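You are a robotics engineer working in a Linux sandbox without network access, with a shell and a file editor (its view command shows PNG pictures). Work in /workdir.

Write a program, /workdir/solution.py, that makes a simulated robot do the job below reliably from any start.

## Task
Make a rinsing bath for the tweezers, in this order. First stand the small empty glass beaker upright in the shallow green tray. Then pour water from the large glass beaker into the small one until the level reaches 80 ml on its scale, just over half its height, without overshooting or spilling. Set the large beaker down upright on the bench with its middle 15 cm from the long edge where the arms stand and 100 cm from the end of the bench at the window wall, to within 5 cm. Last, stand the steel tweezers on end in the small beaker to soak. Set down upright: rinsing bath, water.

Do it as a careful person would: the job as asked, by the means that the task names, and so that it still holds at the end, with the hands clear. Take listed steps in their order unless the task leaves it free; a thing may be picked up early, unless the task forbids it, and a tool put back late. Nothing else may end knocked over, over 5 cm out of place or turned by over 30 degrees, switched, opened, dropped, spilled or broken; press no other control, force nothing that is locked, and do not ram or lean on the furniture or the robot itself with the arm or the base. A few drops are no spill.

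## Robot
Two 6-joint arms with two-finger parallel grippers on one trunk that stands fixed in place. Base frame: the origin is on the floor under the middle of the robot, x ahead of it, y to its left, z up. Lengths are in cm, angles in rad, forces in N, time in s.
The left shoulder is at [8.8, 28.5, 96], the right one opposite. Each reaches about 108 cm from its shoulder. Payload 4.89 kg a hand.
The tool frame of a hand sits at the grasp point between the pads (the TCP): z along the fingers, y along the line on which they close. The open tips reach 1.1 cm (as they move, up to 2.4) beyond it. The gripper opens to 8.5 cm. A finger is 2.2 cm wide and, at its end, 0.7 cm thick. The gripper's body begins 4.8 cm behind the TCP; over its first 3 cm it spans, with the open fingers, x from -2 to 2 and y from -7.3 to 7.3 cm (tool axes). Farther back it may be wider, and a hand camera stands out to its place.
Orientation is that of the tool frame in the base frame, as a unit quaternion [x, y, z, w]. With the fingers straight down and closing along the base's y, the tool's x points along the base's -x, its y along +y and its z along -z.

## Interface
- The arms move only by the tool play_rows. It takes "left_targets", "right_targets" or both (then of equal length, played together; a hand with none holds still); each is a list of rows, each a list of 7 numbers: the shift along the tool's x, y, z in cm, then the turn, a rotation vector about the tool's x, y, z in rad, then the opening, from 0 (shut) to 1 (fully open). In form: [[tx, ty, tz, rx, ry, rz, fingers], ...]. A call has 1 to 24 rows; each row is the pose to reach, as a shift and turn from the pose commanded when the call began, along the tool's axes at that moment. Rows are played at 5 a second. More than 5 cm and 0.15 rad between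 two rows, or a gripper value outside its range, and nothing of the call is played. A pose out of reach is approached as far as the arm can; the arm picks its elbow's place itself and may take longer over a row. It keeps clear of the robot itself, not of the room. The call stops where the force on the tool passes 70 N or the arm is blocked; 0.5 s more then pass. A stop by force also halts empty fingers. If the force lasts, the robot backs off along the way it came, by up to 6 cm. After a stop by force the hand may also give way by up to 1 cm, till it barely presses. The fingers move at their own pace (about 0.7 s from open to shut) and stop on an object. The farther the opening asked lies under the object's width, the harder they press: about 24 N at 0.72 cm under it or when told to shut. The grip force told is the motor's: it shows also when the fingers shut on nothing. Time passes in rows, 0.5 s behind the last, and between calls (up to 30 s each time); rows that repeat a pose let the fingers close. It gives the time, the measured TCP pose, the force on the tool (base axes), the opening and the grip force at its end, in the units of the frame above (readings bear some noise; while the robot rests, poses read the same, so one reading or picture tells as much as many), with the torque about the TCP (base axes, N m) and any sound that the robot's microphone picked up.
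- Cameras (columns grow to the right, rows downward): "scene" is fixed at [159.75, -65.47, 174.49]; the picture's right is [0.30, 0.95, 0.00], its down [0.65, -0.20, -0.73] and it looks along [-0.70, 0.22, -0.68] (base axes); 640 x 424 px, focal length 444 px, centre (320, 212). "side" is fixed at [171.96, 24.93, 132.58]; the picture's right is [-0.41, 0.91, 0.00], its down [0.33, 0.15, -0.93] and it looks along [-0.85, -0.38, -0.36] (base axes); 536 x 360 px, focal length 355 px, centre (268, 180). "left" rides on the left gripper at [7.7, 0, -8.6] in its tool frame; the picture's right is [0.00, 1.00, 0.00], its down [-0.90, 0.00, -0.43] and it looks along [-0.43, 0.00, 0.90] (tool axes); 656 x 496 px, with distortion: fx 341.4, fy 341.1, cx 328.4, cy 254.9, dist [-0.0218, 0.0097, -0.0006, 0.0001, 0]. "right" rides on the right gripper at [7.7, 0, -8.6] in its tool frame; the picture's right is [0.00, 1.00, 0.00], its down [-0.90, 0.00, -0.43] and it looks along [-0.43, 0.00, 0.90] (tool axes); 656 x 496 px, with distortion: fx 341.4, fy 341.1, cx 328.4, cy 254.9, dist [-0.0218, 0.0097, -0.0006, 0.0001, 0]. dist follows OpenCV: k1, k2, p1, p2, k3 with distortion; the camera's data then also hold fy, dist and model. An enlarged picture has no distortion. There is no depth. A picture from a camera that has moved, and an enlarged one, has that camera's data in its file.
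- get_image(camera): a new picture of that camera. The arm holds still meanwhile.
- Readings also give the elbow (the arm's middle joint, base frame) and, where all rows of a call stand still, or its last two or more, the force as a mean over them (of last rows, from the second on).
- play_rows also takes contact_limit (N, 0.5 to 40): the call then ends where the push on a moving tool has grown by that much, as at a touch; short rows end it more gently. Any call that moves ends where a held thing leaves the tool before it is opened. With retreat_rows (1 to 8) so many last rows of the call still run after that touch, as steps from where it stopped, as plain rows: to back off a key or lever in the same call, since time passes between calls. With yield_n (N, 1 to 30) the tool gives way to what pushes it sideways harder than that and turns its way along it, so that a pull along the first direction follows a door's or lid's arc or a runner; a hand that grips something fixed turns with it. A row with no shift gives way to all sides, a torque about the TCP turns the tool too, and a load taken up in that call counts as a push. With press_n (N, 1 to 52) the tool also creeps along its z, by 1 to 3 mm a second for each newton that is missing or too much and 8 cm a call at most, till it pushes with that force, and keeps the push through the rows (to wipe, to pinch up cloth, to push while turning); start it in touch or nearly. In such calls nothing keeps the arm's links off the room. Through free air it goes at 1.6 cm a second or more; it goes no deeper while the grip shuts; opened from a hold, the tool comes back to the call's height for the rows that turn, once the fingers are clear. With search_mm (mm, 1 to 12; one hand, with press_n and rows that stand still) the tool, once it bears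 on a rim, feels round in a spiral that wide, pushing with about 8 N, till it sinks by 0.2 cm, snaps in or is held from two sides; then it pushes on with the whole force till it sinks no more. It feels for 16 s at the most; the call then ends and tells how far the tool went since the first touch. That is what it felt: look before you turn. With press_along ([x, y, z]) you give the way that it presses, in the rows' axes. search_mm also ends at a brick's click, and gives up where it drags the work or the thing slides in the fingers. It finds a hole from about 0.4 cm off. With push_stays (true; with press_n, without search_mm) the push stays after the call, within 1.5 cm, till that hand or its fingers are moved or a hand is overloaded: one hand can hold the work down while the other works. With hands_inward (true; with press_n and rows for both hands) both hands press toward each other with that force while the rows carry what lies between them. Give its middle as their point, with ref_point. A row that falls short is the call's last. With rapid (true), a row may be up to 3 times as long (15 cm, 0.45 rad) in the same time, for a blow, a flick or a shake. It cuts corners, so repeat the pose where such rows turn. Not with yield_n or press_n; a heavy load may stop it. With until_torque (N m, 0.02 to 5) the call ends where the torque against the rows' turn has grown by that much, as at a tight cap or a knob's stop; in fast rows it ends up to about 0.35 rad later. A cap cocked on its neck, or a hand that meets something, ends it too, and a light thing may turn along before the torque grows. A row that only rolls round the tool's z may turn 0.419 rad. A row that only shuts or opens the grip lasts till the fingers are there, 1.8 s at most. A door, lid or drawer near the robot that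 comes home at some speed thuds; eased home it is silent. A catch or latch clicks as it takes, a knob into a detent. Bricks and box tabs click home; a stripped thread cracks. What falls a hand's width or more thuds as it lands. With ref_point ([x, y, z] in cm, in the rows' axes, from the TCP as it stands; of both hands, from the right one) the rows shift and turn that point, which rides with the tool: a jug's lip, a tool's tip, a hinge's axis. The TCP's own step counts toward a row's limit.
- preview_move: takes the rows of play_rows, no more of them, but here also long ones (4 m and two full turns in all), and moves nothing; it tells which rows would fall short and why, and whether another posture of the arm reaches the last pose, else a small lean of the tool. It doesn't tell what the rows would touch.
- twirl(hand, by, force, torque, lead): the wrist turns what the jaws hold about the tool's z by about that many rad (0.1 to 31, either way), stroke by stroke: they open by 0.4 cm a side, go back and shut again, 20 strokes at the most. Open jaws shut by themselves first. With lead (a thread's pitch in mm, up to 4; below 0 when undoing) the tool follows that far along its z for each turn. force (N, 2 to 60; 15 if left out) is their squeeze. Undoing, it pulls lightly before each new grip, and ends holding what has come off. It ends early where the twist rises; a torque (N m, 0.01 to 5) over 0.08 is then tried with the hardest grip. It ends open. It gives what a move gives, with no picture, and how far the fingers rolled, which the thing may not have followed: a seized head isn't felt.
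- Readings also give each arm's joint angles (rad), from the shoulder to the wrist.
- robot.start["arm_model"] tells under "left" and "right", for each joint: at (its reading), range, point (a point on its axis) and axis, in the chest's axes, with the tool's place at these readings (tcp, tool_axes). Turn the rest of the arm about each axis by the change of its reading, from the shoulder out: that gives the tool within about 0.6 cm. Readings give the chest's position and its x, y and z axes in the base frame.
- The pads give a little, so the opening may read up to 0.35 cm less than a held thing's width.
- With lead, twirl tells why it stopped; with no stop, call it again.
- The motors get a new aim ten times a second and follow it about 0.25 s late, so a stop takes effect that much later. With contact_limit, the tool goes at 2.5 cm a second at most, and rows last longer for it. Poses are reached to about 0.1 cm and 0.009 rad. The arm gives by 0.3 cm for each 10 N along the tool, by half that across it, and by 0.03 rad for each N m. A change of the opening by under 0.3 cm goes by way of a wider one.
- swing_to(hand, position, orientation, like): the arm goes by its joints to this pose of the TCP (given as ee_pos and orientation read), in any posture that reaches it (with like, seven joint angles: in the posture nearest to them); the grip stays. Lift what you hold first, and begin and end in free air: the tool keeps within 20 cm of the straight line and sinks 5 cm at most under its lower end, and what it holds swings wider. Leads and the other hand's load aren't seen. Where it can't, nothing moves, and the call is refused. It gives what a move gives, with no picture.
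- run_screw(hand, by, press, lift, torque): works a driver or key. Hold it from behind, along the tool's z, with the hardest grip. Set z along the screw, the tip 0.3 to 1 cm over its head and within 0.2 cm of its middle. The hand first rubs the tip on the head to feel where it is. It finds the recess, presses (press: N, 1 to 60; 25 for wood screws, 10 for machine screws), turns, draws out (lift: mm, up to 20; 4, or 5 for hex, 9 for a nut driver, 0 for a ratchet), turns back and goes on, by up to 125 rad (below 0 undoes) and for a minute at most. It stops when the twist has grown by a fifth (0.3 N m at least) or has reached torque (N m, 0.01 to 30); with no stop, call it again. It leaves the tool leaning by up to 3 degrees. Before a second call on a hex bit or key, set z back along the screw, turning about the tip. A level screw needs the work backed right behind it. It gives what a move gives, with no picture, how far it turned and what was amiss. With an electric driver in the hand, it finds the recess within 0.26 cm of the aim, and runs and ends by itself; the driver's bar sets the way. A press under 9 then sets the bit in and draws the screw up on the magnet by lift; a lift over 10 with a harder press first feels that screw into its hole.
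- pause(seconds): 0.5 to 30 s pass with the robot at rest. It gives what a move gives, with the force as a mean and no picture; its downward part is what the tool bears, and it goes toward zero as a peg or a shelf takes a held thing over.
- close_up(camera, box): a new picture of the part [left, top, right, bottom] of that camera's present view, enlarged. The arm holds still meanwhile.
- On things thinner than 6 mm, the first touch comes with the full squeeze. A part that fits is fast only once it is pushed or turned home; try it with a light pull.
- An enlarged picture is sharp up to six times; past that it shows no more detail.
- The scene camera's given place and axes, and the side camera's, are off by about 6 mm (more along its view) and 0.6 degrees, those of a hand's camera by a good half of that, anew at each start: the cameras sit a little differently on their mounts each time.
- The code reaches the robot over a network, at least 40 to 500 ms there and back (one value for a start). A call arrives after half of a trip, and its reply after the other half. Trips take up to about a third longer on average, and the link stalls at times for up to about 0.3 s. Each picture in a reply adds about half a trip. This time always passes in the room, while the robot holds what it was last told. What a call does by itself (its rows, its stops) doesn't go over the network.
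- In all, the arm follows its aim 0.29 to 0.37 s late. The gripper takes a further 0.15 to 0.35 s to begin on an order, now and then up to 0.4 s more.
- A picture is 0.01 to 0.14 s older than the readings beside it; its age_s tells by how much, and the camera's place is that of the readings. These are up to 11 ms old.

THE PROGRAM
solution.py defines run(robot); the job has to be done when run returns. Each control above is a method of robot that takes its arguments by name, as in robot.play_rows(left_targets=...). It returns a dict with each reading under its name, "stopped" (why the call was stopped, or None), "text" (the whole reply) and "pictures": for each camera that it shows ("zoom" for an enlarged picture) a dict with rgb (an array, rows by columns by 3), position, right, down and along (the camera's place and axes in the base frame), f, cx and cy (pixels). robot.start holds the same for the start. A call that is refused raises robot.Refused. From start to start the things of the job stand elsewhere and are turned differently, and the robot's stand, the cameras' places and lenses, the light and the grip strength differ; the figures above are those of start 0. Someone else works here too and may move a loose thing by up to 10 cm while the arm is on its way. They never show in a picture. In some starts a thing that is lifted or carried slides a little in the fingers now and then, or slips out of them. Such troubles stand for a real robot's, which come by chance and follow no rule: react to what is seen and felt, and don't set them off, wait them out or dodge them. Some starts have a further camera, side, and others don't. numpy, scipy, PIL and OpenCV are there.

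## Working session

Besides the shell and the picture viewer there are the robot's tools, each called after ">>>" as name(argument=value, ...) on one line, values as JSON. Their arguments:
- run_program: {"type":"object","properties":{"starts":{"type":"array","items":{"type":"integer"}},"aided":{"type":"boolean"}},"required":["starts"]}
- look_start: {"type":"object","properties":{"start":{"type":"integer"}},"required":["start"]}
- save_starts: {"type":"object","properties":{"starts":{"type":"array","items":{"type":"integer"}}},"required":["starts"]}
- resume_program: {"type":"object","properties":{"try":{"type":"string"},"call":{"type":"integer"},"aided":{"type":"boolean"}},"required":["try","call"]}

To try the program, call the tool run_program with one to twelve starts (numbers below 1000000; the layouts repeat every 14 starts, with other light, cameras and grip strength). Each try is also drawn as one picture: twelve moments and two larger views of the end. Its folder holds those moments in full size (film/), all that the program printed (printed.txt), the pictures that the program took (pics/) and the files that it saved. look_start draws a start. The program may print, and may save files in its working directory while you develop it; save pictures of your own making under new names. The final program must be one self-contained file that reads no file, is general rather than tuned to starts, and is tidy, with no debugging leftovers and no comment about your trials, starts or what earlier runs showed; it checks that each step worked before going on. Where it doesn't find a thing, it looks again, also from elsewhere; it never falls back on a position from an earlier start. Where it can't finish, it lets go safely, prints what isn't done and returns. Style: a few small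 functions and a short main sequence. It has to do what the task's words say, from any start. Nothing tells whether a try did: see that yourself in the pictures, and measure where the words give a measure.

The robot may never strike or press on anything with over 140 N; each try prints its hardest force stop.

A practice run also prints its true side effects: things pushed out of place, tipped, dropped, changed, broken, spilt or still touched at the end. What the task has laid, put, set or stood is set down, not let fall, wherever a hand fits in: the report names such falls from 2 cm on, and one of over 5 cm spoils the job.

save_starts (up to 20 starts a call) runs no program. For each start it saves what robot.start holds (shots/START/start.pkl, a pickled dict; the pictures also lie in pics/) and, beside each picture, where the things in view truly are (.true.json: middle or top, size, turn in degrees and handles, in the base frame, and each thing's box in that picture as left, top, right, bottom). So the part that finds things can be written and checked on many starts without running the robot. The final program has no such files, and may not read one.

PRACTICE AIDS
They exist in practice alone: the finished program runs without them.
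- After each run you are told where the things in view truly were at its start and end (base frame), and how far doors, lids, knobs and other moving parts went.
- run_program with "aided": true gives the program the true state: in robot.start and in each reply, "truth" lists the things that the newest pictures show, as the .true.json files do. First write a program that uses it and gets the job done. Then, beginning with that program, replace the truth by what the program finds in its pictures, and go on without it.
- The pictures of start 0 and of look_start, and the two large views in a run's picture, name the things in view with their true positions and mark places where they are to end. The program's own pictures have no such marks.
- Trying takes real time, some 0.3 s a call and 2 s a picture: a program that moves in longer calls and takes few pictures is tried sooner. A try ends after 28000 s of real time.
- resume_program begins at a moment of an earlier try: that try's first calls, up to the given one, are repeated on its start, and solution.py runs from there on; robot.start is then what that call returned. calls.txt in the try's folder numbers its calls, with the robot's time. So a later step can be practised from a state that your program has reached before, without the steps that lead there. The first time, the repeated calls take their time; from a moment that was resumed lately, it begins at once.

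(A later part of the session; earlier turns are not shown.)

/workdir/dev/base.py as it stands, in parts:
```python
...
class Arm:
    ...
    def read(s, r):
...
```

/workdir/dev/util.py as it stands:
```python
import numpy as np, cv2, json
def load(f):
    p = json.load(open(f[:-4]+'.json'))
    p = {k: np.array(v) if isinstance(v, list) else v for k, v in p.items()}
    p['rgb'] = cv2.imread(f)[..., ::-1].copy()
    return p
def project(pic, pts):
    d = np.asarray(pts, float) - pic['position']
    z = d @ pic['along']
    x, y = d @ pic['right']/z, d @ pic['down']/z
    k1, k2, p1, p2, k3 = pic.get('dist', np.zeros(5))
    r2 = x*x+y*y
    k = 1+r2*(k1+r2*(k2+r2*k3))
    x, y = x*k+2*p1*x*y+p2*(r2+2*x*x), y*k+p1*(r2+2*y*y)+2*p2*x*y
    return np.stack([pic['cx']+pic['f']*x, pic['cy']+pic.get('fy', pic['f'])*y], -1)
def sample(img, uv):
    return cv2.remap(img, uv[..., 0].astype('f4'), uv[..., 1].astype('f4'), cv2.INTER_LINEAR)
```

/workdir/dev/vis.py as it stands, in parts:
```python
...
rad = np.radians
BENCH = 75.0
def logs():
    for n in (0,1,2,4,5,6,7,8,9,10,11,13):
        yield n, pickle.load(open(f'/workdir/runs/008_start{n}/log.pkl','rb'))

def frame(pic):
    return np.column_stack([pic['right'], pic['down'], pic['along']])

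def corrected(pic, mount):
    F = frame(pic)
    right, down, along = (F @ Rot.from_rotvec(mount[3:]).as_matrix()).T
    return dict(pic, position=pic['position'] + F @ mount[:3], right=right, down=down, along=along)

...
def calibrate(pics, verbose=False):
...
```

View /workdir/v/a.png

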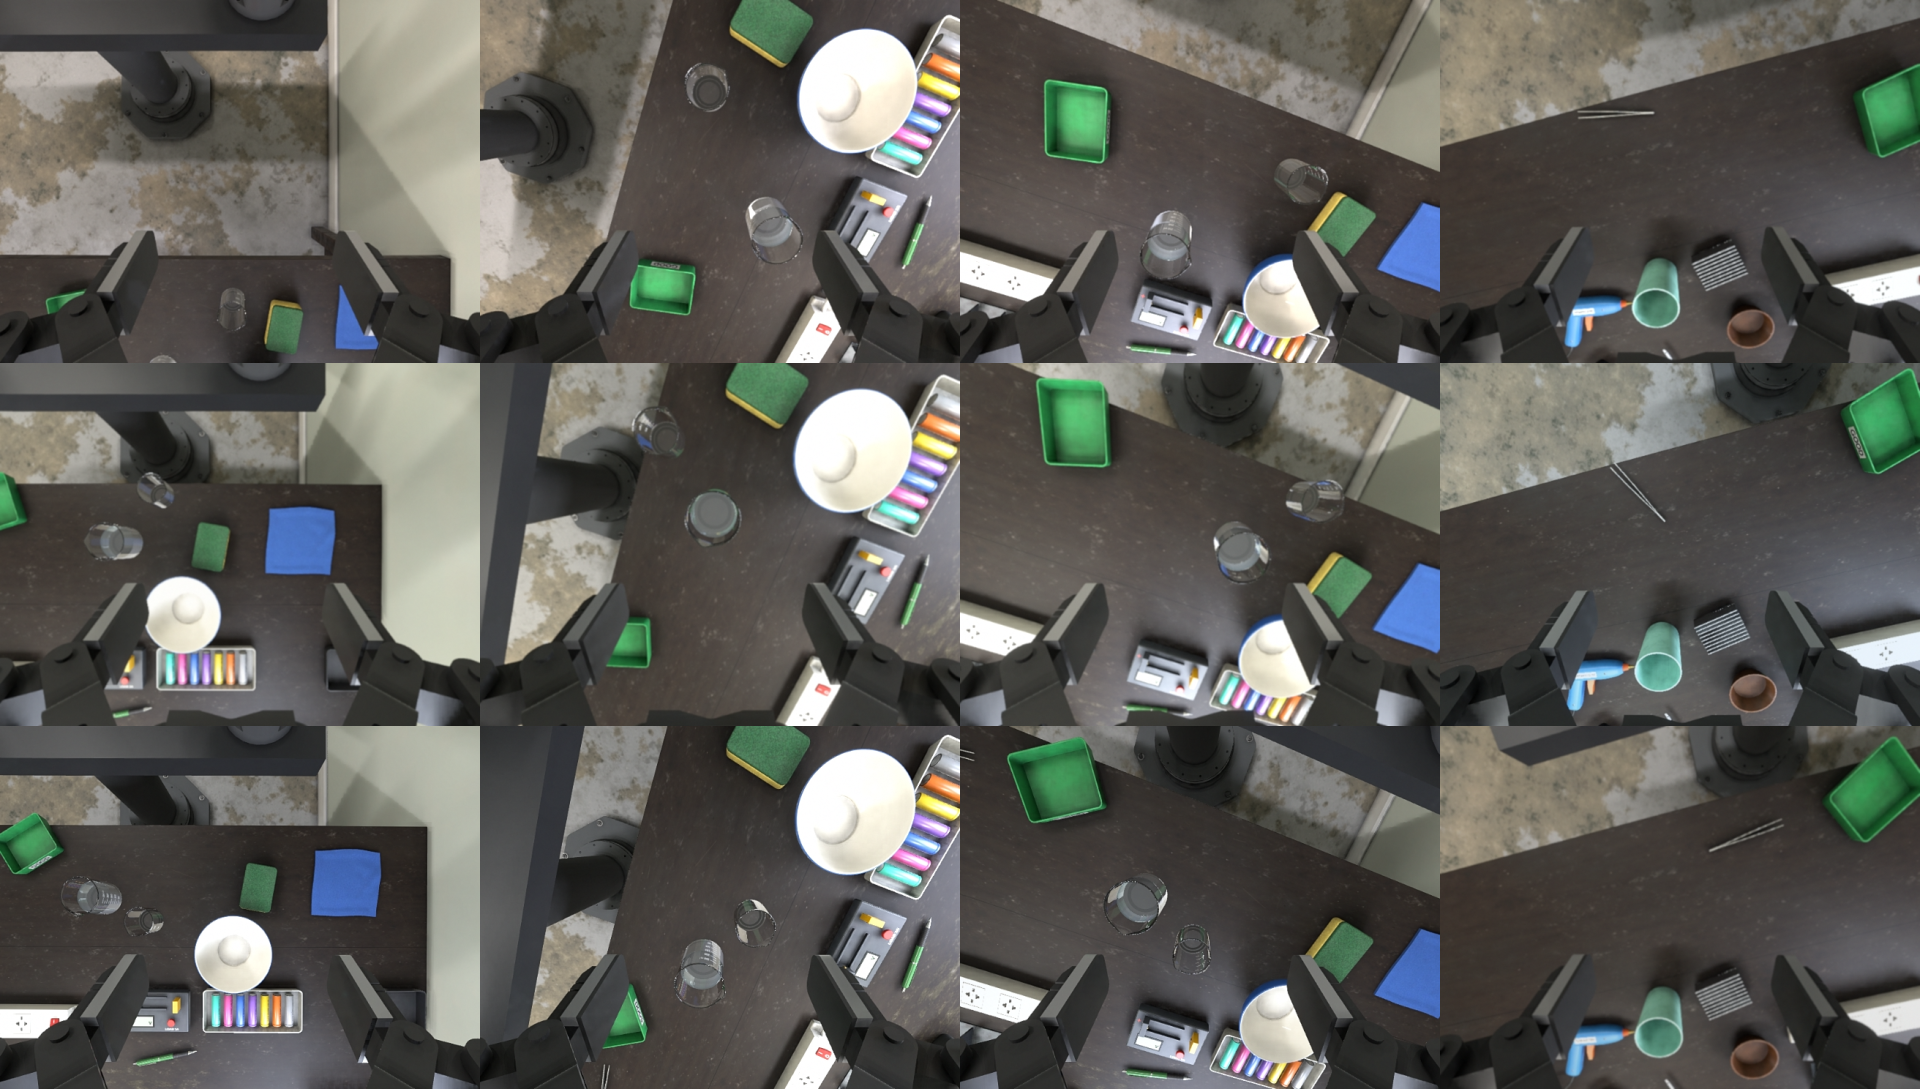

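```bash
cd /workdir/dev
cat >> vis.py <<'EOF'

class View:
    def __init__(self, pic, mount, gap=8.5):
        pic = corrected(pic, mount)
        self.pic, self.rgb, self.eye, self.axes, self.gap = pic, pic['rgb'], pic['position'], frame(pic), gap
        self.fields = {}

    def pixels(self, points):
        p = self.pic
        d = (np.asarray(points) - self.eye).astype('f4') @ self.axes.astype('f4')
        depth = np.maximum(d[..., 2], 0.1)
        x, y = d[..., 0]/depth, d[..., 1]/depth
        k1, k2, p1, p2, _ = map(float, p.get('dist', np.zeros(5)))
        r2 = np.minimum(x*x + y*y, 2)
        k = 1 + r2*(k1 + r2*k2)
        u = p['cx'] + p['f']*(x*k + 2*p1*x*y + p2*(r2 + 2*x*x))
        v = p['cy'] + p.get('fy', p['f'])*(y*k + 2*p2*x*y + p1*(r2 + 2*y*y))
        h, w = self.rgb.shape[:2]
        fingers = (y > np.clip(0.8*abs(x) - 0.25, 0.1, 0.38)) & (abs(x) > 0.04*self.gap - 0.05) | (y > 0.58)
        return u, v, (u > 1) & (u < w - 2) & (v > 1) & (v < h - 2) & ~fingers

    def sample(self, image, u, v):
        out = ndimage.map_coordinates(image, [v, u], order=1) if image.ndim == 2 else np.stack([self.sample(image[..., i], u, v) for i in range(image.shape[2])], -1)
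        return out

    def field(self, blur):
        if blur not in self.fields:
            image = cv2.GaussianBlur(np.sqrt(self.rgb.astype('f4') + 8), (0, 0), 0.8)
            g = cv2.Sobel(image, -1, 1, 0) + 1j*cv2.Sobel(image, -1, 0, 1)
            turn, power = (ndimage.gaussian_filter(a.sum(2), blur) for a in (g*g, abs(g)**2))
            self.fields[blur] = turn / (power + FLOOR*np.median(power))
        return self.fields[blur]

    def match(self, curves, blur=1.0):
        u, v, seen = self.pixels(curves)
        along = np.gradient(u + 1j*v, axis=-1)
        score = -(self.sample(self.field(blur), u, v) * np.conj(along**2)).real / (abs(along)**2 + 1e-9)
        return score * seen
FLOOR = 4
def circle(centre, radius, z, n=48):
    a = np.linspace(0, 2*np.pi, n, endpoint=False)
    c = np.asarray(centre)[..., None, :]
    return np.stack(np.broadcast_arrays(c[..., 0] + radius*np.cos(a), c[..., 1] + radius*np.sin(a), z), -1)

def grid(centre, half, step):
    axes = [c + np.arange(-h, h + 1e-6, s) for c, h, s in np.broadcast(centre, half, step)]
    return np.stack(np.meshgrid(*axes, indexing='ij'), -1)

def peak(places, scores):
    i = np.unravel_index(np.argmax(scores), scores.shape)
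    return places[i], float(scores[i])

MOUNTS = pickle.load(open('/workdir/dev/mounts.pkl','rb'))
def views(n, L, keys):
    return [View(L[k], MOUNTS[n, 'right' if k.endswith('right') or k == 'tw' else 'left']) for k in keys]
EOF
cat > t3.py <<'EOF'
from vis import *
# average outline response over (radius, height) around the true centres
out=[]
for name, keys in (('water beaker', ('large_top_z','large_z')), ('small rinsing beaker', ('small_z',))):
  for key in keys:
    rs = np.arange(2.0, 4.0, 0.02); zs = np.arange(74.5, 85.5, 0.04)
    acc = 0
    for n, L in logs():
        c = L['truth'][name]['centre'][:2]
        v, = views(n, L, (key,))
        acc = acc + np.array([[v.match(circle(c, r, z, 60)).mean() for r in rs[::1]] for z in zs[::2]]) if False else acc + np.stack([v.match(circle(np.tile(c,(len(zs),1)), r, zs[:,None], 60)).mean(-1) for r in rs], 1)
    acc/=12
    mx = (acc == ndimage.maximum_filter(acc, 21)) & (acc > 0.15)
    print(name, key, [(round(zs[i],2), round(rs[j],2), round(float(acc[i,j]),2)) for i,j in zip(*np.nonzero(mx))])
rows=[]
for n,L in logs():
    rows.append(cv2.resize(L['large_z']['rgb'],(320,330),interpolation=cv2.INTER_AREA))
cv2.imwrite('/workdir/v/a.png',np.vstack([np.hstack(rows[:6]),np.hstack(rows[6:])])[...,::-1])
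EOF
time python3 t3.py | sed 's/np.float64//g'
```

```text
water beaker large_top_z [((74.5), (3.14), 0.4), ((75.7), (3.5), 0.65), ((76.7), (2.14), 0.39), ((76.94), (2.7), 0.39), ((79.22), (3.42), 0.67), ((79.58), (2.16), 0.33), ((79.66), (2.64), 0.44), ((80.14), (3.18), 0.68), ((81.74), (2.22), 0.34), ((84.06), (2.28), 0.4), ((84.66), (3.28), 0.84)]
water beaker large_z [((74.86), (3.44), 0.57), ((75.98), (3.58), 0.63), ((76.18), (2.22), 0.49), ((76.82), (2.44), 0.44), ((77.62), (2.76), 0.5), ((79.42), (2.0), 0.18), ((79.58), (3.38), 0.74), ((81.18), (2.34), 0.48), ((84.34), (3.5), 0.79)]
small rinsing beaker small_z [((74.94), (2.62), 0.68), ((74.98), (2.06), 0.66), ((75.9), (2.3), 0.61), ((77.58), (2.56), 0.24), ((78.46), (2.74), 0.22), ((79.06), (2.0), 0.28), ((81.86), (2.68), 0.7)]
real	0m6.852s
user	0m6.795s
sys	0m0.225s
```

View /workdir/v/a.png

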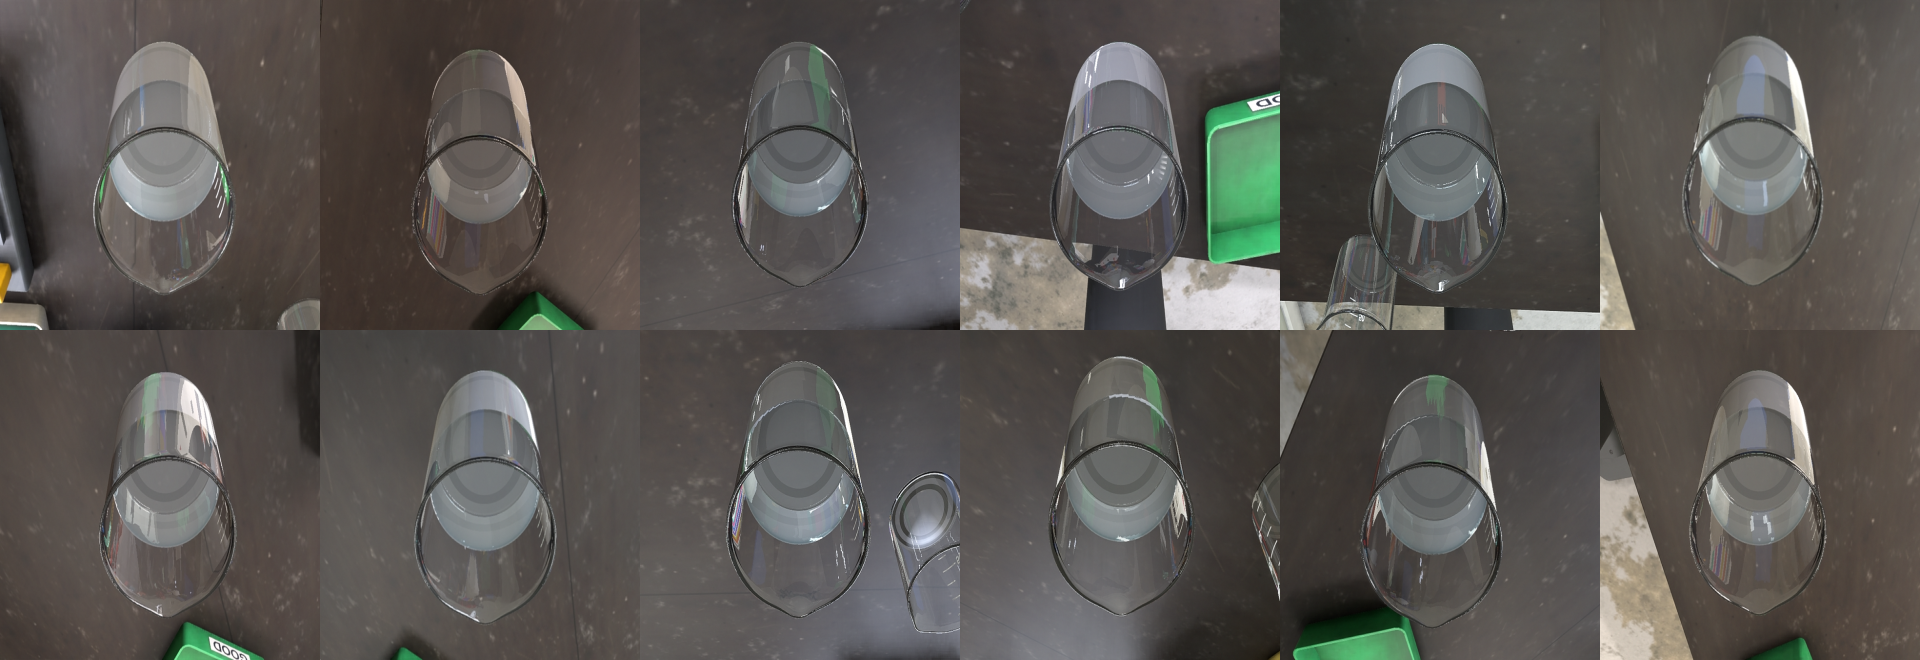

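```bash
cd /workdir/dev && cat > det.py <<'EOF'
from vis import *
from collections import namedtuple
Beaker = namedtuple('Beaker', 'radius height')
SMALL, LARGE = Beaker(2.72, 6.88), Beaker(3.48, 9.35)

def colours(view, points):
    u, v, seen = view.pixels(points)
    return view.sample(view.rgb.astype('f4'), u, v), seen

def heading(a):
    return np.stack([np.cos(a), np.sin(a)], -1)

def on(xy, z):
    return np.concatenate([xy, np.broadcast_to(z, np.shape(xy)[:-1])[..., None]], -1)

def bench_edge(views, start, angle, across, along):
    best = (0, None, None)
    for a in angle + rad(np.arange(-6, 6.1, 0.5)):
        n, t = heading(a), heading(a + np.pi/2)
        d = np.arange(*across, 0.25)
        points = on(start + d[:, None, None]*n + np.arange(*along, 1.0)[:, None]*t, BENCH)
        steps = []
        for view in views:
            rgb, seen = colours(view, points)
            light = np.where(seen, np.log(rgb.mean(-1) + 5), np.nan)
            steps.append(light[:-4] - light[4:])
        steps = np.hstack(steps)
        score = np.nansum(np.clip(steps, -0.4, 0.4), 1)
        score = ndimage.uniform_filter1d(score, 3)
        i = np.argmax(score)
        if score[i] > best[0]:
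            best = (score[i], a, start + d[i + 2]*n, np.isfinite(steps[i]).sum())
    return best

def beaker_score(views, kind, xy, floor, blur, n=48):
    rim, foot = circle(xy, kind.radius, floor + kind.height, n), circle(xy, kind.radius - 0.08, floor, n)
    total = sum(0.75*v.match(rim, blur).mean(-1) + 0.25*v.match(foot, blur).mean(-1) for v in views)
    count = sum(v.pixels(rim)[2].mean(-1) for v in views)
    return total / np.maximum(count, max(1, len(views)/2))

def rim_outline(centre, spout):
    a = rad(np.linspace(-32, 32, 33))
    r = LARGE.radius + SP*np.clip(1 - abs(a)/rad(SW), 0, 1)**PW
    return on(centre + r[:, None]*heading(np.asarray(spout)[..., None] + a), BENCH + LARGE.height)
SP, SW, PW = 0.42, 28, 1.5
def find_spout(views, centre):
    angles = rad(np.arange(0, 360, 2.0))
    a = rad(np.linspace(-32, 32, 33))
    plain = on(centre + LARGE.radius*heading(angles[:, None] + a), BENCH + LARGE.height)
    score = sum((v.match(rim_outline(centre, angles)) - v.match(plain))[:, 6:-6].mean(-1) for v in views)/len(views)
    return angles, score
EOF
cat > t4.py <<'EOF'
from det import *
import time
for n, L in logs():
    T = L['truth']; top = T['bench back strip_top']['top']; edge, end = top[0]-13, top[1]+135
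    V = views(n, L, ('over_left','over_right','start_left','start_right'))
    f = bench_edge(V, np.zeros(2), 0, (18, 80), (-70, 60))
    W = views(n, L, ('work0_left','work1_left','work0_right','work1_right'))
    f2 = bench_edge(W, f[2], 0, (-4, 5), (-70, 60))
    e = bench_edge(V[::2], f2[2], f2[1]-np.pi/2, (-110, -30), (2, 45))
    print(n, 'edge', round(f[2][0]-edge,2), round(f2[2][0]-edge,2), np.degrees([f[1],f2[1]]).round(1), round(f[0]/f[3],2), f[3], 'end', round(e[2][1]-end,2), round(e[0]/e[3],2), e[3], end=' | ')
    t=time.time()
    xy = grid([edge+17, end-65], [17, 35], 0.3)
    ex = None
    for kind, name, key in ((LARGE,'water beaker','large_top_z'), (SMALL,'small rinsing beaker','small_z')):
        c = np.array(T[name]['centre'][:2])
        s = beaker_score(W[:2]+V[:1], kind, xy, BENCH, 1.0, 32)
        if ex is not None: s[np.linalg.norm(xy-ex,axis=-1)<6] = 0
        p, sc = peak(xy, s); ex = p
        s2 = s.copy(); s2[np.linalg.norm(xy-p,axis=-1)<6] = 0
        Z = views(n, L, (key,))
        g = grid(p, 0.8, 0.04); q, sq = peak(g, beaker_score(Z, kind, g, BENCH, 2.0))
        print((p-c).round(1), round(sc,2), round(s2.max(),2), (q-c).round(2), round(sq,2), end=' | ')
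        if kind is LARGE:
            for ks in (('large_top_z',), ('large_z',)):
                a, s = find_spout(views(n, L, ks), q); i = s.argmax(); d = abs((a-a[i]+np.pi)%(2*np.pi)-np.pi)
                print('sp', round((np.degrees(a[i])-T[name]['yaw'])%360-180), s[i].round(2), s[d>0.5].max().round(2), end=' | ')
    print(round(time.time()-t,1))
EOF
python3 t4.py
```

```text
0 edge -0.75 0.0 [0. 0.] 0.37 258 end -0.78 0.4 37 | [ 0.1 -0.2] 0.64 0.25 [ 0.06 -0.24] 0.64 | sp -168 0.04 0.0 | sp -6 0.43 0.06 | [0.2 0.1] 0.54 0.26 [ 0.   -0.18] 0.84 | 1.3
1 edge 0.0 0.25 [0. 0.] 0.25 161 end -0.76 0.4 34 | [0.1 0.1] 0.57 0.26 [0.14 0.14] 0.87 | sp 0 0.09 -0.39 | sp -8 0.48 0.21 | [ 0.2 -0.1] 0.46 0.32 [ 0.16 -0.14] 0.81 | 1.3
2 edge 0.25 0.25 [0. 0.] 0.2 162 end -0.25 0.4 38 | [-0.1 -0.2] 0.56 0.27 [-0.06 -0.08] 0.82 | sp 0 0.22 -0.52 | sp 2 0.31 -0.02 | [-0.3 -0. ] 0.47 0.31 [-0.14  0.04] 0.76 | 1.2
4 edge 0.25 0.25 [0. 0.] 0.21 160 end -1.03 0.39 29 | [ 0.2 -0.2] 0.62 0.25 [ 0.24 -0.  ] 0.84 | sp 3 0.24 -0.51 | sp 1 0.61 -0.3 | [-0.2 -0. ] 0.48 0.37 [-0.16 -0.16] 0.78 | 1.0
5 edge 0.0 0.0 [0. 0.] 0.3 160 end -24.89 0.16 71 | [ 0.  -0.1] 0.64 0.34 [ 0.28 -0.02] 0.85 | sp 0 0.03 -0.53 | sp 2 0.43 0.12 | [-0.2 -0.1] 0.42 0.25 [-0.16 -0.26] 0.8 | 1.0
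6 edge 0.0 0.25 [0. 0.] 0.21 160 end -0.25 0.4 32 | [ 0.1 -0. ] 0.65 0.27 [0.26 0.2 ] 0.84 | sp -4 0.07 -0.38 | sp -4 0.67 0.07 | [ 0.2 -0.2] 0.54 0.24 [ 0.04 -0.16] 0.83 | 1.1
7 edge 0.0 0.25 [0. 0.] 0.25 161 end -0.75 0.39 40 | [0.1 0.1] 0.65 0.28 [0.3 0.1] 0.85 | sp -6 0.02 -0.44 | sp -2 0.62 0.18 | [ 0.2 -0. ] 0.45 0.3 [0.2  0.04] 0.81 | 1.1
8 edge 0.25 0.25 [0. 0.] 0.21 162 end -1.0 0.4 48 | [-0.2  0.1] 0.59 0.25 [0.16 0.06] 0.87 | sp -2 0.02 -0.45 | sp -2 0.7 -0.19 | [0.2 0.1] 0.51 0.27 [ 0.12 -0.02] 0.85 | 1.1
9 edge 0.0 0.25 [0. 0.] 0.22 159 end -0.75 0.4 37 | [0.1 0.1] 0.56 0.27 [-0.1 -0.1] 0.8 | sp -1 0.08 -0.29 | sp -5 0.25 -0.23 | [-0.1 -0. ] 0.49 0.29 [-0.02  0.16] 0.81 | 1.0
10 edge 0.0 0.0 [0. 0.] 0.28 160 end -0.75 0.4 49 | [-0.2 -0.1] 0.59 0.28 [-0.04 -0.14] 0.83 | sp 2 -0.23 -0.52 | sp 4 0.62 0.03 | [0.  0.1] 0.47 0.26 [0.08 0.06] 0.79 | 1.0
11 edge 0.0 0.25 [0. 0.] 0.26 159 end -0.51 0.4 33 | [-0.2  0.1] 0.58 0.27 [ 0.08 -0.02] 0.82 | sp 1 -0.06 -0.29 | sp -151 0.37 0.36 | [-0.2  0.1] 0.43 0.36 [ 0.12 -0.02] 0.78 | 1.4
13 edge 0.25 0.0 [0. 0.] 0.18 233 end -1.04 0.39 27 | [-0.1  0.1] 0.58 0.25 [0.02 0.14] 0.82 | sp -2 0.21 -0.45 | sp -2 0.47 -0.15 | [-0.2 -0.1] 0.47 0.29 [0.   0.02] 0.82 | 1.4
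```

```bash
cd /workdir/dev && cat > t5.py <<'EOF'
from det import *
def truec(T, name):
    t = T[name]; return np.array(t['centre'][:2]) - (0.2 if name[0]=='w' else 0.1)*heading(rad(t['yaw']+180))
if __name__ == '__main__':
  for name, keys in (('water beaker', ('large_top_z','large_z')), ('small rinsing beaker', ('small_z',))):
   for key in keys:
    rs = np.arange(2.4, 4.0, 0.02); zs = np.arange(74.5, 85.5, 0.04)
    acc = 0
    for n, L in logs():
        c = truec(L['truth'], name)
        v, = views(n, L, (key,))
        acc = acc + np.stack([v.match(circle(np.tile(c,(len(zs),1)), r, zs[:,None], 60), 3).mean(-1) for r in rs], 1)
    acc/=12
    mx = (acc == ndimage.maximum_filter(acc, 21)) & (acc > 0.45)
    print(name, key, [(round(zs[i],2), round(rs[j],2), round(float(acc[i,j]),2)) for i,j in zip(*np.nonzero(mx))])
  rows=[]
  for n, L in logs():
    T=L['truth']; c=truec(T,'water beaker'); sp=rad(T['water beaker']['yaw']+180)
    v, = views(n, L, ('large_top_z',))
    a = sp+rad(np.linspace(-180,180,900)); r = np.linspace(4.2,3.0,80)
    rgb,_ = colours(v, on(c+r[:,None,None]*heading(a), 84.35))
    rows.append(np.clip(rgb*1.6,0,255).astype('u1'))
  cv2.imwrite('/workdir/v/a.png',np.hstack([np.vstack(rows[:6]),np.vstack(rows[6:])])[...,::-1])
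EOF
python3 t5.py | sed 's/np.float64//g'
```

```text
water beaker large_top_z [((76.3), (3.38), 0.78), ((76.66), (2.7), 0.69), ((79.54), (2.68), 0.61), ((80.38), (3.18), 0.88), ((84.46), (3.28), 0.89)]
water beaker large_z [((75.3), (3.38), 0.61), ((76.3), (3.54), 0.69), ((78.02), (2.74), 0.54), ((79.94), (3.32), 0.73), ((81.54), (2.4), 0.55), ((84.62), (3.42), 0.82)]
small rinsing beaker small_z [((74.74), (2.62), 0.75), ((81.94), (2.72), 0.78)]
```

View /workdir/v/a.png

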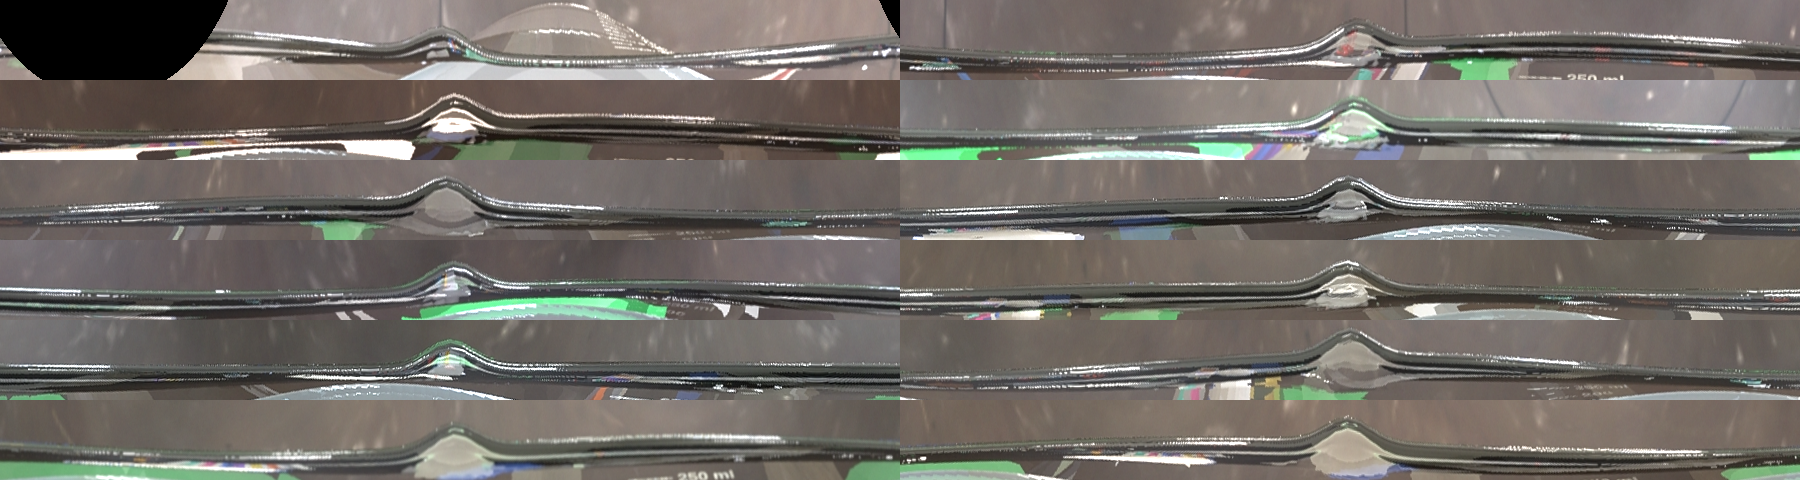

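```bash
cd /workdir/dev
python3 - <<'EOF'
s=open('det.py').read()
s=s.replace("Beaker(2.72, 6.88), Beaker(3.48, 9.35)","Beaker(2.72, 6.95), Beaker(3.42, 9.5)")
s=s[:s.index('def rim_outline')]
s+='''
def find_spout(views, centre):
    angles, a = rad(np.arange(0, 360, 2.0)), rad(np.linspace(-20, 20, 21))
    bump = 0.42*np.exp(-abs(a/rad(13))**1.5)
    def fit(r):
        return sum(v.match(on(centre + r[:, None]*heading(angles[:, None] + a), BENCH + LARGE.height), 2.0).mean(-1) for v in views)/len(views)
    return angles, fit(LARGE.radius + bump) - fit(LARGE.radius + 0.47 - bump)

def greenness(view, points):
    rgb, seen = colours(view, points)
    return np.clip((rgb[..., 1] - rgb[..., ::2].max(-1))/(rgb[..., 1] + 15), 0, 0.45)*seen, seen

def tray_outline(places):
    t = np.linspace(-0.8, 0.8, 10)
    sides = np.array([np.c_[t*TW, TH + 0*t], np.c_[t*TW, -TH + 0*t], np.c_[TW + 0*t, t*TH], np.c_[-TW + 0*t, t*TH]])
    x, y, a = (places[..., i, None, None] for i in range(3))
    c, s = np.cos(a), np.sin(a)
    return on(np.stack([x + c*sides[..., 0] - s*sides[..., 1], y + s*sides[..., 0] + c*sides[..., 1]], -1), BENCH + 2.6)
TW, TH = 5.42, 4.42
def search(score, start, stages):
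    for half, step in stages:
        places = grid(start, half, step)
        start, value = peak(places, score(places))
    return start, value

def find_tray(views, centre, half):
    xy = grid(centre, half, 0.5)
    green, seen = np.sum([greenness(v, on(xy, BENCH + 1)) for v in views], 0)
    middle, amount = peak(xy, ndimage.uniform_filter(green/np.maximum(seen, 1), 15, mode='constant'))
    def score(places):
        outline = tray_outline(places)
        return sum(v.match(outline).mean((-1, -2)) for v in views)/np.maximum(1, sum(v.pixels(outline)[2].mean((-1, -2)) for v in views))
    place, value = search(score, [*middle, 0], [([2, 2, 1.6], [0.25, 0.25, 0.08]), ([0.3, 0.3, 0.08], [0.06, 0.06, 0.016])])
    return place, value, amount

def tweezers_kernel(angle, step):
    xy = grid([0, 0], 7.6, step)
    s, t = xy @ heading(angle), abs(xy @ heading(angle + np.pi/2))
    leg = np.interp(s, [-5.9, 5.9], [TIP, JOINT])
    legs = np.exp(-((t - leg)/0.16)**2)*(abs(s) < 5.9)
    around = (abs(s) < 7.2) & (t < leg + 1.1) & ((t > leg + 0.4) | (abs(s) > 6.1))
    ends = (abs(s) < 7.2) & (abs(s) > 6.1) & (t < leg + 0.3)
    return (legs/legs.sum() - 0.8*around/around.sum() - 0.2*ends/ends.sum()).astype('f4')
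TIP, JOINT = 0.55, 0.03
def find_tweezers(views, centre, half, step=0.1, angles=rad(np.arange(0, 360, 3.0))):
    xy = grid(centre, half, step)
    ridges, count = 0, 0
    for view in views:
        rgb, seen = colours(view, on(xy, BENCH + 0.6))
        light = rgb.min(-1)
        ground = ndimage.grey_opening(light, int(0.8/step))
        ridges, count = ridges + seen*np.clip((light - ground)/(ground + 10), 0, 1), count + seen
    ridges = (ridges/np.maximum(count, 1)).astype('f4')
    found = [(*peak(xy, cv2.filter2D(ridges, -1, tweezers_kernel(a, step), borderType=cv2.BORDER_CONSTANT)), a) for a in angles]
    return sorted(found, key=lambda f: -f[1]), ridges
'''
open('det.py','w').write(s)
EOF
cat > t4.py <<'EOF'
from det import *
from t5 import truec
import time
ims=[]
for n, L in logs():
    T = L['truth']; top = T['bench back strip_top']['top']; edge, end = top[0]-13, top[1]+135
    W = views(n, L, ('work0_left','work1_left','work0_right','work1_right'))
    t=time.time(); print(n, end=' ')
    for kind, name, key in ((LARGE,'water beaker','large_top_z'), (LARGE,'water beaker','large_z'), (SMALL,'small rinsing beaker','small_z')):
        c = truec(T, name)
        Z = views(n, L, (key,))
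        q, sq = search(lambda g: beaker_score(Z, kind, g, BENCH, 3.0), c+0.3, [(1.0, 0.05)])
        print((q-c).round(2), round(sq,2), end=' ')
        if kind is LARGE:
            a, s = find_spout(Z, q); i = s.argmax(); d = abs((a-a[i]+np.pi)%(2*np.pi)-np.pi)
            print('sp', round((np.degrees(a[i])-T[name]['yaw'])%360-180), s[i].round(2), s[d>0.5].max().round(2), end=' | ')
    p, v, am = find_tray(W, [edge+17, end-75], [17, 45]); tt = T['good cell tray_top']
    print('\n    tray', (p[:2]-tt['top'][:2]).round(2), round((np.degrees(p[2])-tt['yaw']+90)%180-90), round(v,2), round(am,2), round(time.time()-t,1), end=' | ')
    tw = T['steel tweezers']
    t=time.time()
    f, _ = find_tweezers(W[2:], [edge+17, end-115], [22, 38], 0.15, rad(np.arange(0,360,4.)))
    other = [g for g in f if np.linalg.norm(g[0]-f[0][0])>5]
    print('tw', (f[0][0]-tw['centre'][:2]).round(1), round((np.degrees(f[0][2])-tw['yaw']+180)%360-180), round(f[0][1],2), round(other[0][1],2) if other else None, round(time.time()-t,1), end=' | ')
    f, r = find_tweezers(views(n,L,('tw',)), f[0][0], 9, 0.06, f[0][2]+rad(np.r_[-5:5.1:1, 175:185.1:1]))
    d = f[0][0]-tw['centre'][:2]; a = rad(tw['yaw'])
    flip = [g for g in f if abs(g[2]-f[0][2])>1]
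    print(round(d@heading(a),2), round(d@heading(a+np.pi/2),2), round((np.degrees(f[0][2])-tw['yaw']+180)%360-180), round(f[0][1],2), round(flip[0][1],2), round(time.time()-t,1))
    xy = f[0][0] + grid([0,0],[1.5,7.5],0.025) @ np.array([heading(f[0][2]+np.pi/2), heading(f[0][2])])
    ims.append(colours(views(n,L,('tw',))[0], on(xy,75.6))[0].astype('u1'))
cv2.imwrite('/workdir/v/a.png',np.hstack([np.vstack(ims[:4]),np.vstack(ims[4:8]),np.vstack(ims[8:])])[...,::-1])
EOF
python3 t4.py
```

```text
0 [0.  0.1] 0.67 sp 28 0.25 0.22 | [ 0.1  -0.15] 0.7 sp 0 0.39 0.37 | [ 0.05 -0.1 ] 0.83 
    tray [-0.09 -0.09] 0 0.97 0.37 0.7 | tw [0.3 0.2] -1 0.74 0.49 0.9 | 0.18 -0.19 0 0.8 0.49 1.1
1 [ 0.25 -0.05] 0.88 sp -4 0.74 0.25 | [ 0.05 -0.1 ] 0.74 sp 0 0.56 0.48 | [0.1 0. ] 0.82 
    tray [ 0.1  -0.02] 0 0.97 0.34 0.7 | tw [0.3 0.1] 0 0.69 0.48 0.9 | 0.01 -0.3 0 0.75 0.47 1.1
2 [ 0.1  -0.15] 0.81 sp 2 0.55 0.22 | [0.1 0. ] 0.81 sp 140 0.4 0.35 | [-0.05 -0.05] 0.73 
    tray [-0.02 -0.11] 0 0.97 0.38 0.6 | tw [0.4 0.1] -2 0.73 0.48 0.9 | 0.08 -0.28 0 0.73 0.45 1.1
4 [ 0.15 -0.05] 0.86 sp 1 0.49 0.26 | [ 0.05 -0.15] 0.72 sp 1 0.72 0.44 | [-0.05 -0.2 ] 0.78 
    tray [-0.05 -0.03] 1 0.95 0.36 0.7 | tw [ 0.3 -0.2] 1 0.69 0.49 0.9 | 0.04 -0.32 0 0.76 0.47 1.1
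5 [ 0.1  -0.05] 0.85 sp 0 0.61 0.23 | [-0.05 -0.05] 0.74 sp 0 0.65 0.41 | [-0.2  -0.15] 0.79 
    tray [0.03 0.06] 1 0.98 0.36 0.7 | tw [-0.2  0.3] 1 0.73 0.47 0.9 | -0.03 -0.14 0 0.73 0.46 1.1
6 [0.2 0. ] 0.84 sp 0 0.61 0.24 | [ 0.1  -0.05] 0.77 sp 0 0.63 0.4 | [0.05 0.  ] 0.81 
    tray [0.05 0.  ] 1 0.95 0.37 0.7 | tw [ 0.2 -0.2] -1 0.76 0.45 0.9 | 0.03 -0.24 0 0.69 0.43 1.0
7 [ 0.2  -0.05] 0.82 sp -2 0.66 0.22 | [ 0.05 -0.15] 0.75 sp -4 0.57 0.37 | [ 0.05 -0.05] 0.8 
    tray [-0.11 -0.02] 1 0.98 0.31 0.6 | tw [ 0.3 -0.2] 0 0.73 0.42 0.8 | 0.05 -0.41 0 0.61 0.39 1.0
8 [ 0.1  -0.15] 0.86 sp -2 0.72 0.32 | [ 0.   -0.15] 0.81 sp -2 0.54 0.34 | [ 0.   -0.05] 0.82 
    tray [-0.04 -0.1 ] 0 0.97 0.35 0.7 | tw [-0.  -0.2] 1 0.78 0.49 0.9 | -0.04 -0.11 0 0.73 0.46 1.1
9 [ 0.15 -0.05] 0.81 sp 1 0.68 0.26 | [0.05 0.  ] 0.81 sp 1 0.41 0.38 | [0.05 0.1 ] 0.79 
    tray [ 0.02 -0.06] 0 0.95 0.38 0.7 | tw [-0.2  0.1] -1 0.67 0.3 0.9 | 0.01 -0.14 0 0.79 0.49 1.1
10 [ 0.1  -0.05] 0.85 sp 0 0.66 0.19 | [0.1  0.15] 0.81 sp 0 0.54 0.41 | [0. 0.] 0.78 
    tray [0.01 0.02] 0 0.95 0.38 0.7 | tw [0.3 0. ] -1 0.77 0.45 0.9 | -0.01 -0.29 0 0.72 0.46 1.1
11 [ 0.15 -0.2 ] 0.82 sp 3 0.64 0.32 | [ 0.05 -0.1 ] 0.77 sp -1 0.68 0.37 | [0. 0.] 0.78 
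    tray [-0.08  0.  ] -1 0.97 0.36 0.6 | tw [-0.3  0.1] 0 0.72 0.42 0.8 | 0.13 -0.29 -1 0.6 0.38 1.0
13 [-0.1  -0.15] 0.82 sp 0 0.48 0.25 | [-0.1  0. ] 0.75 sp 0 0.51 0.35 | [-0.1  0.1] 0.79 
    tray [-0.2  -0.11] 0 0.97 0.39 0.7 | tw [-0.1  0.2] -2 0.72 0.46 0.8 | 0.07 -0.24 0 0.75 0.46 1.0
```

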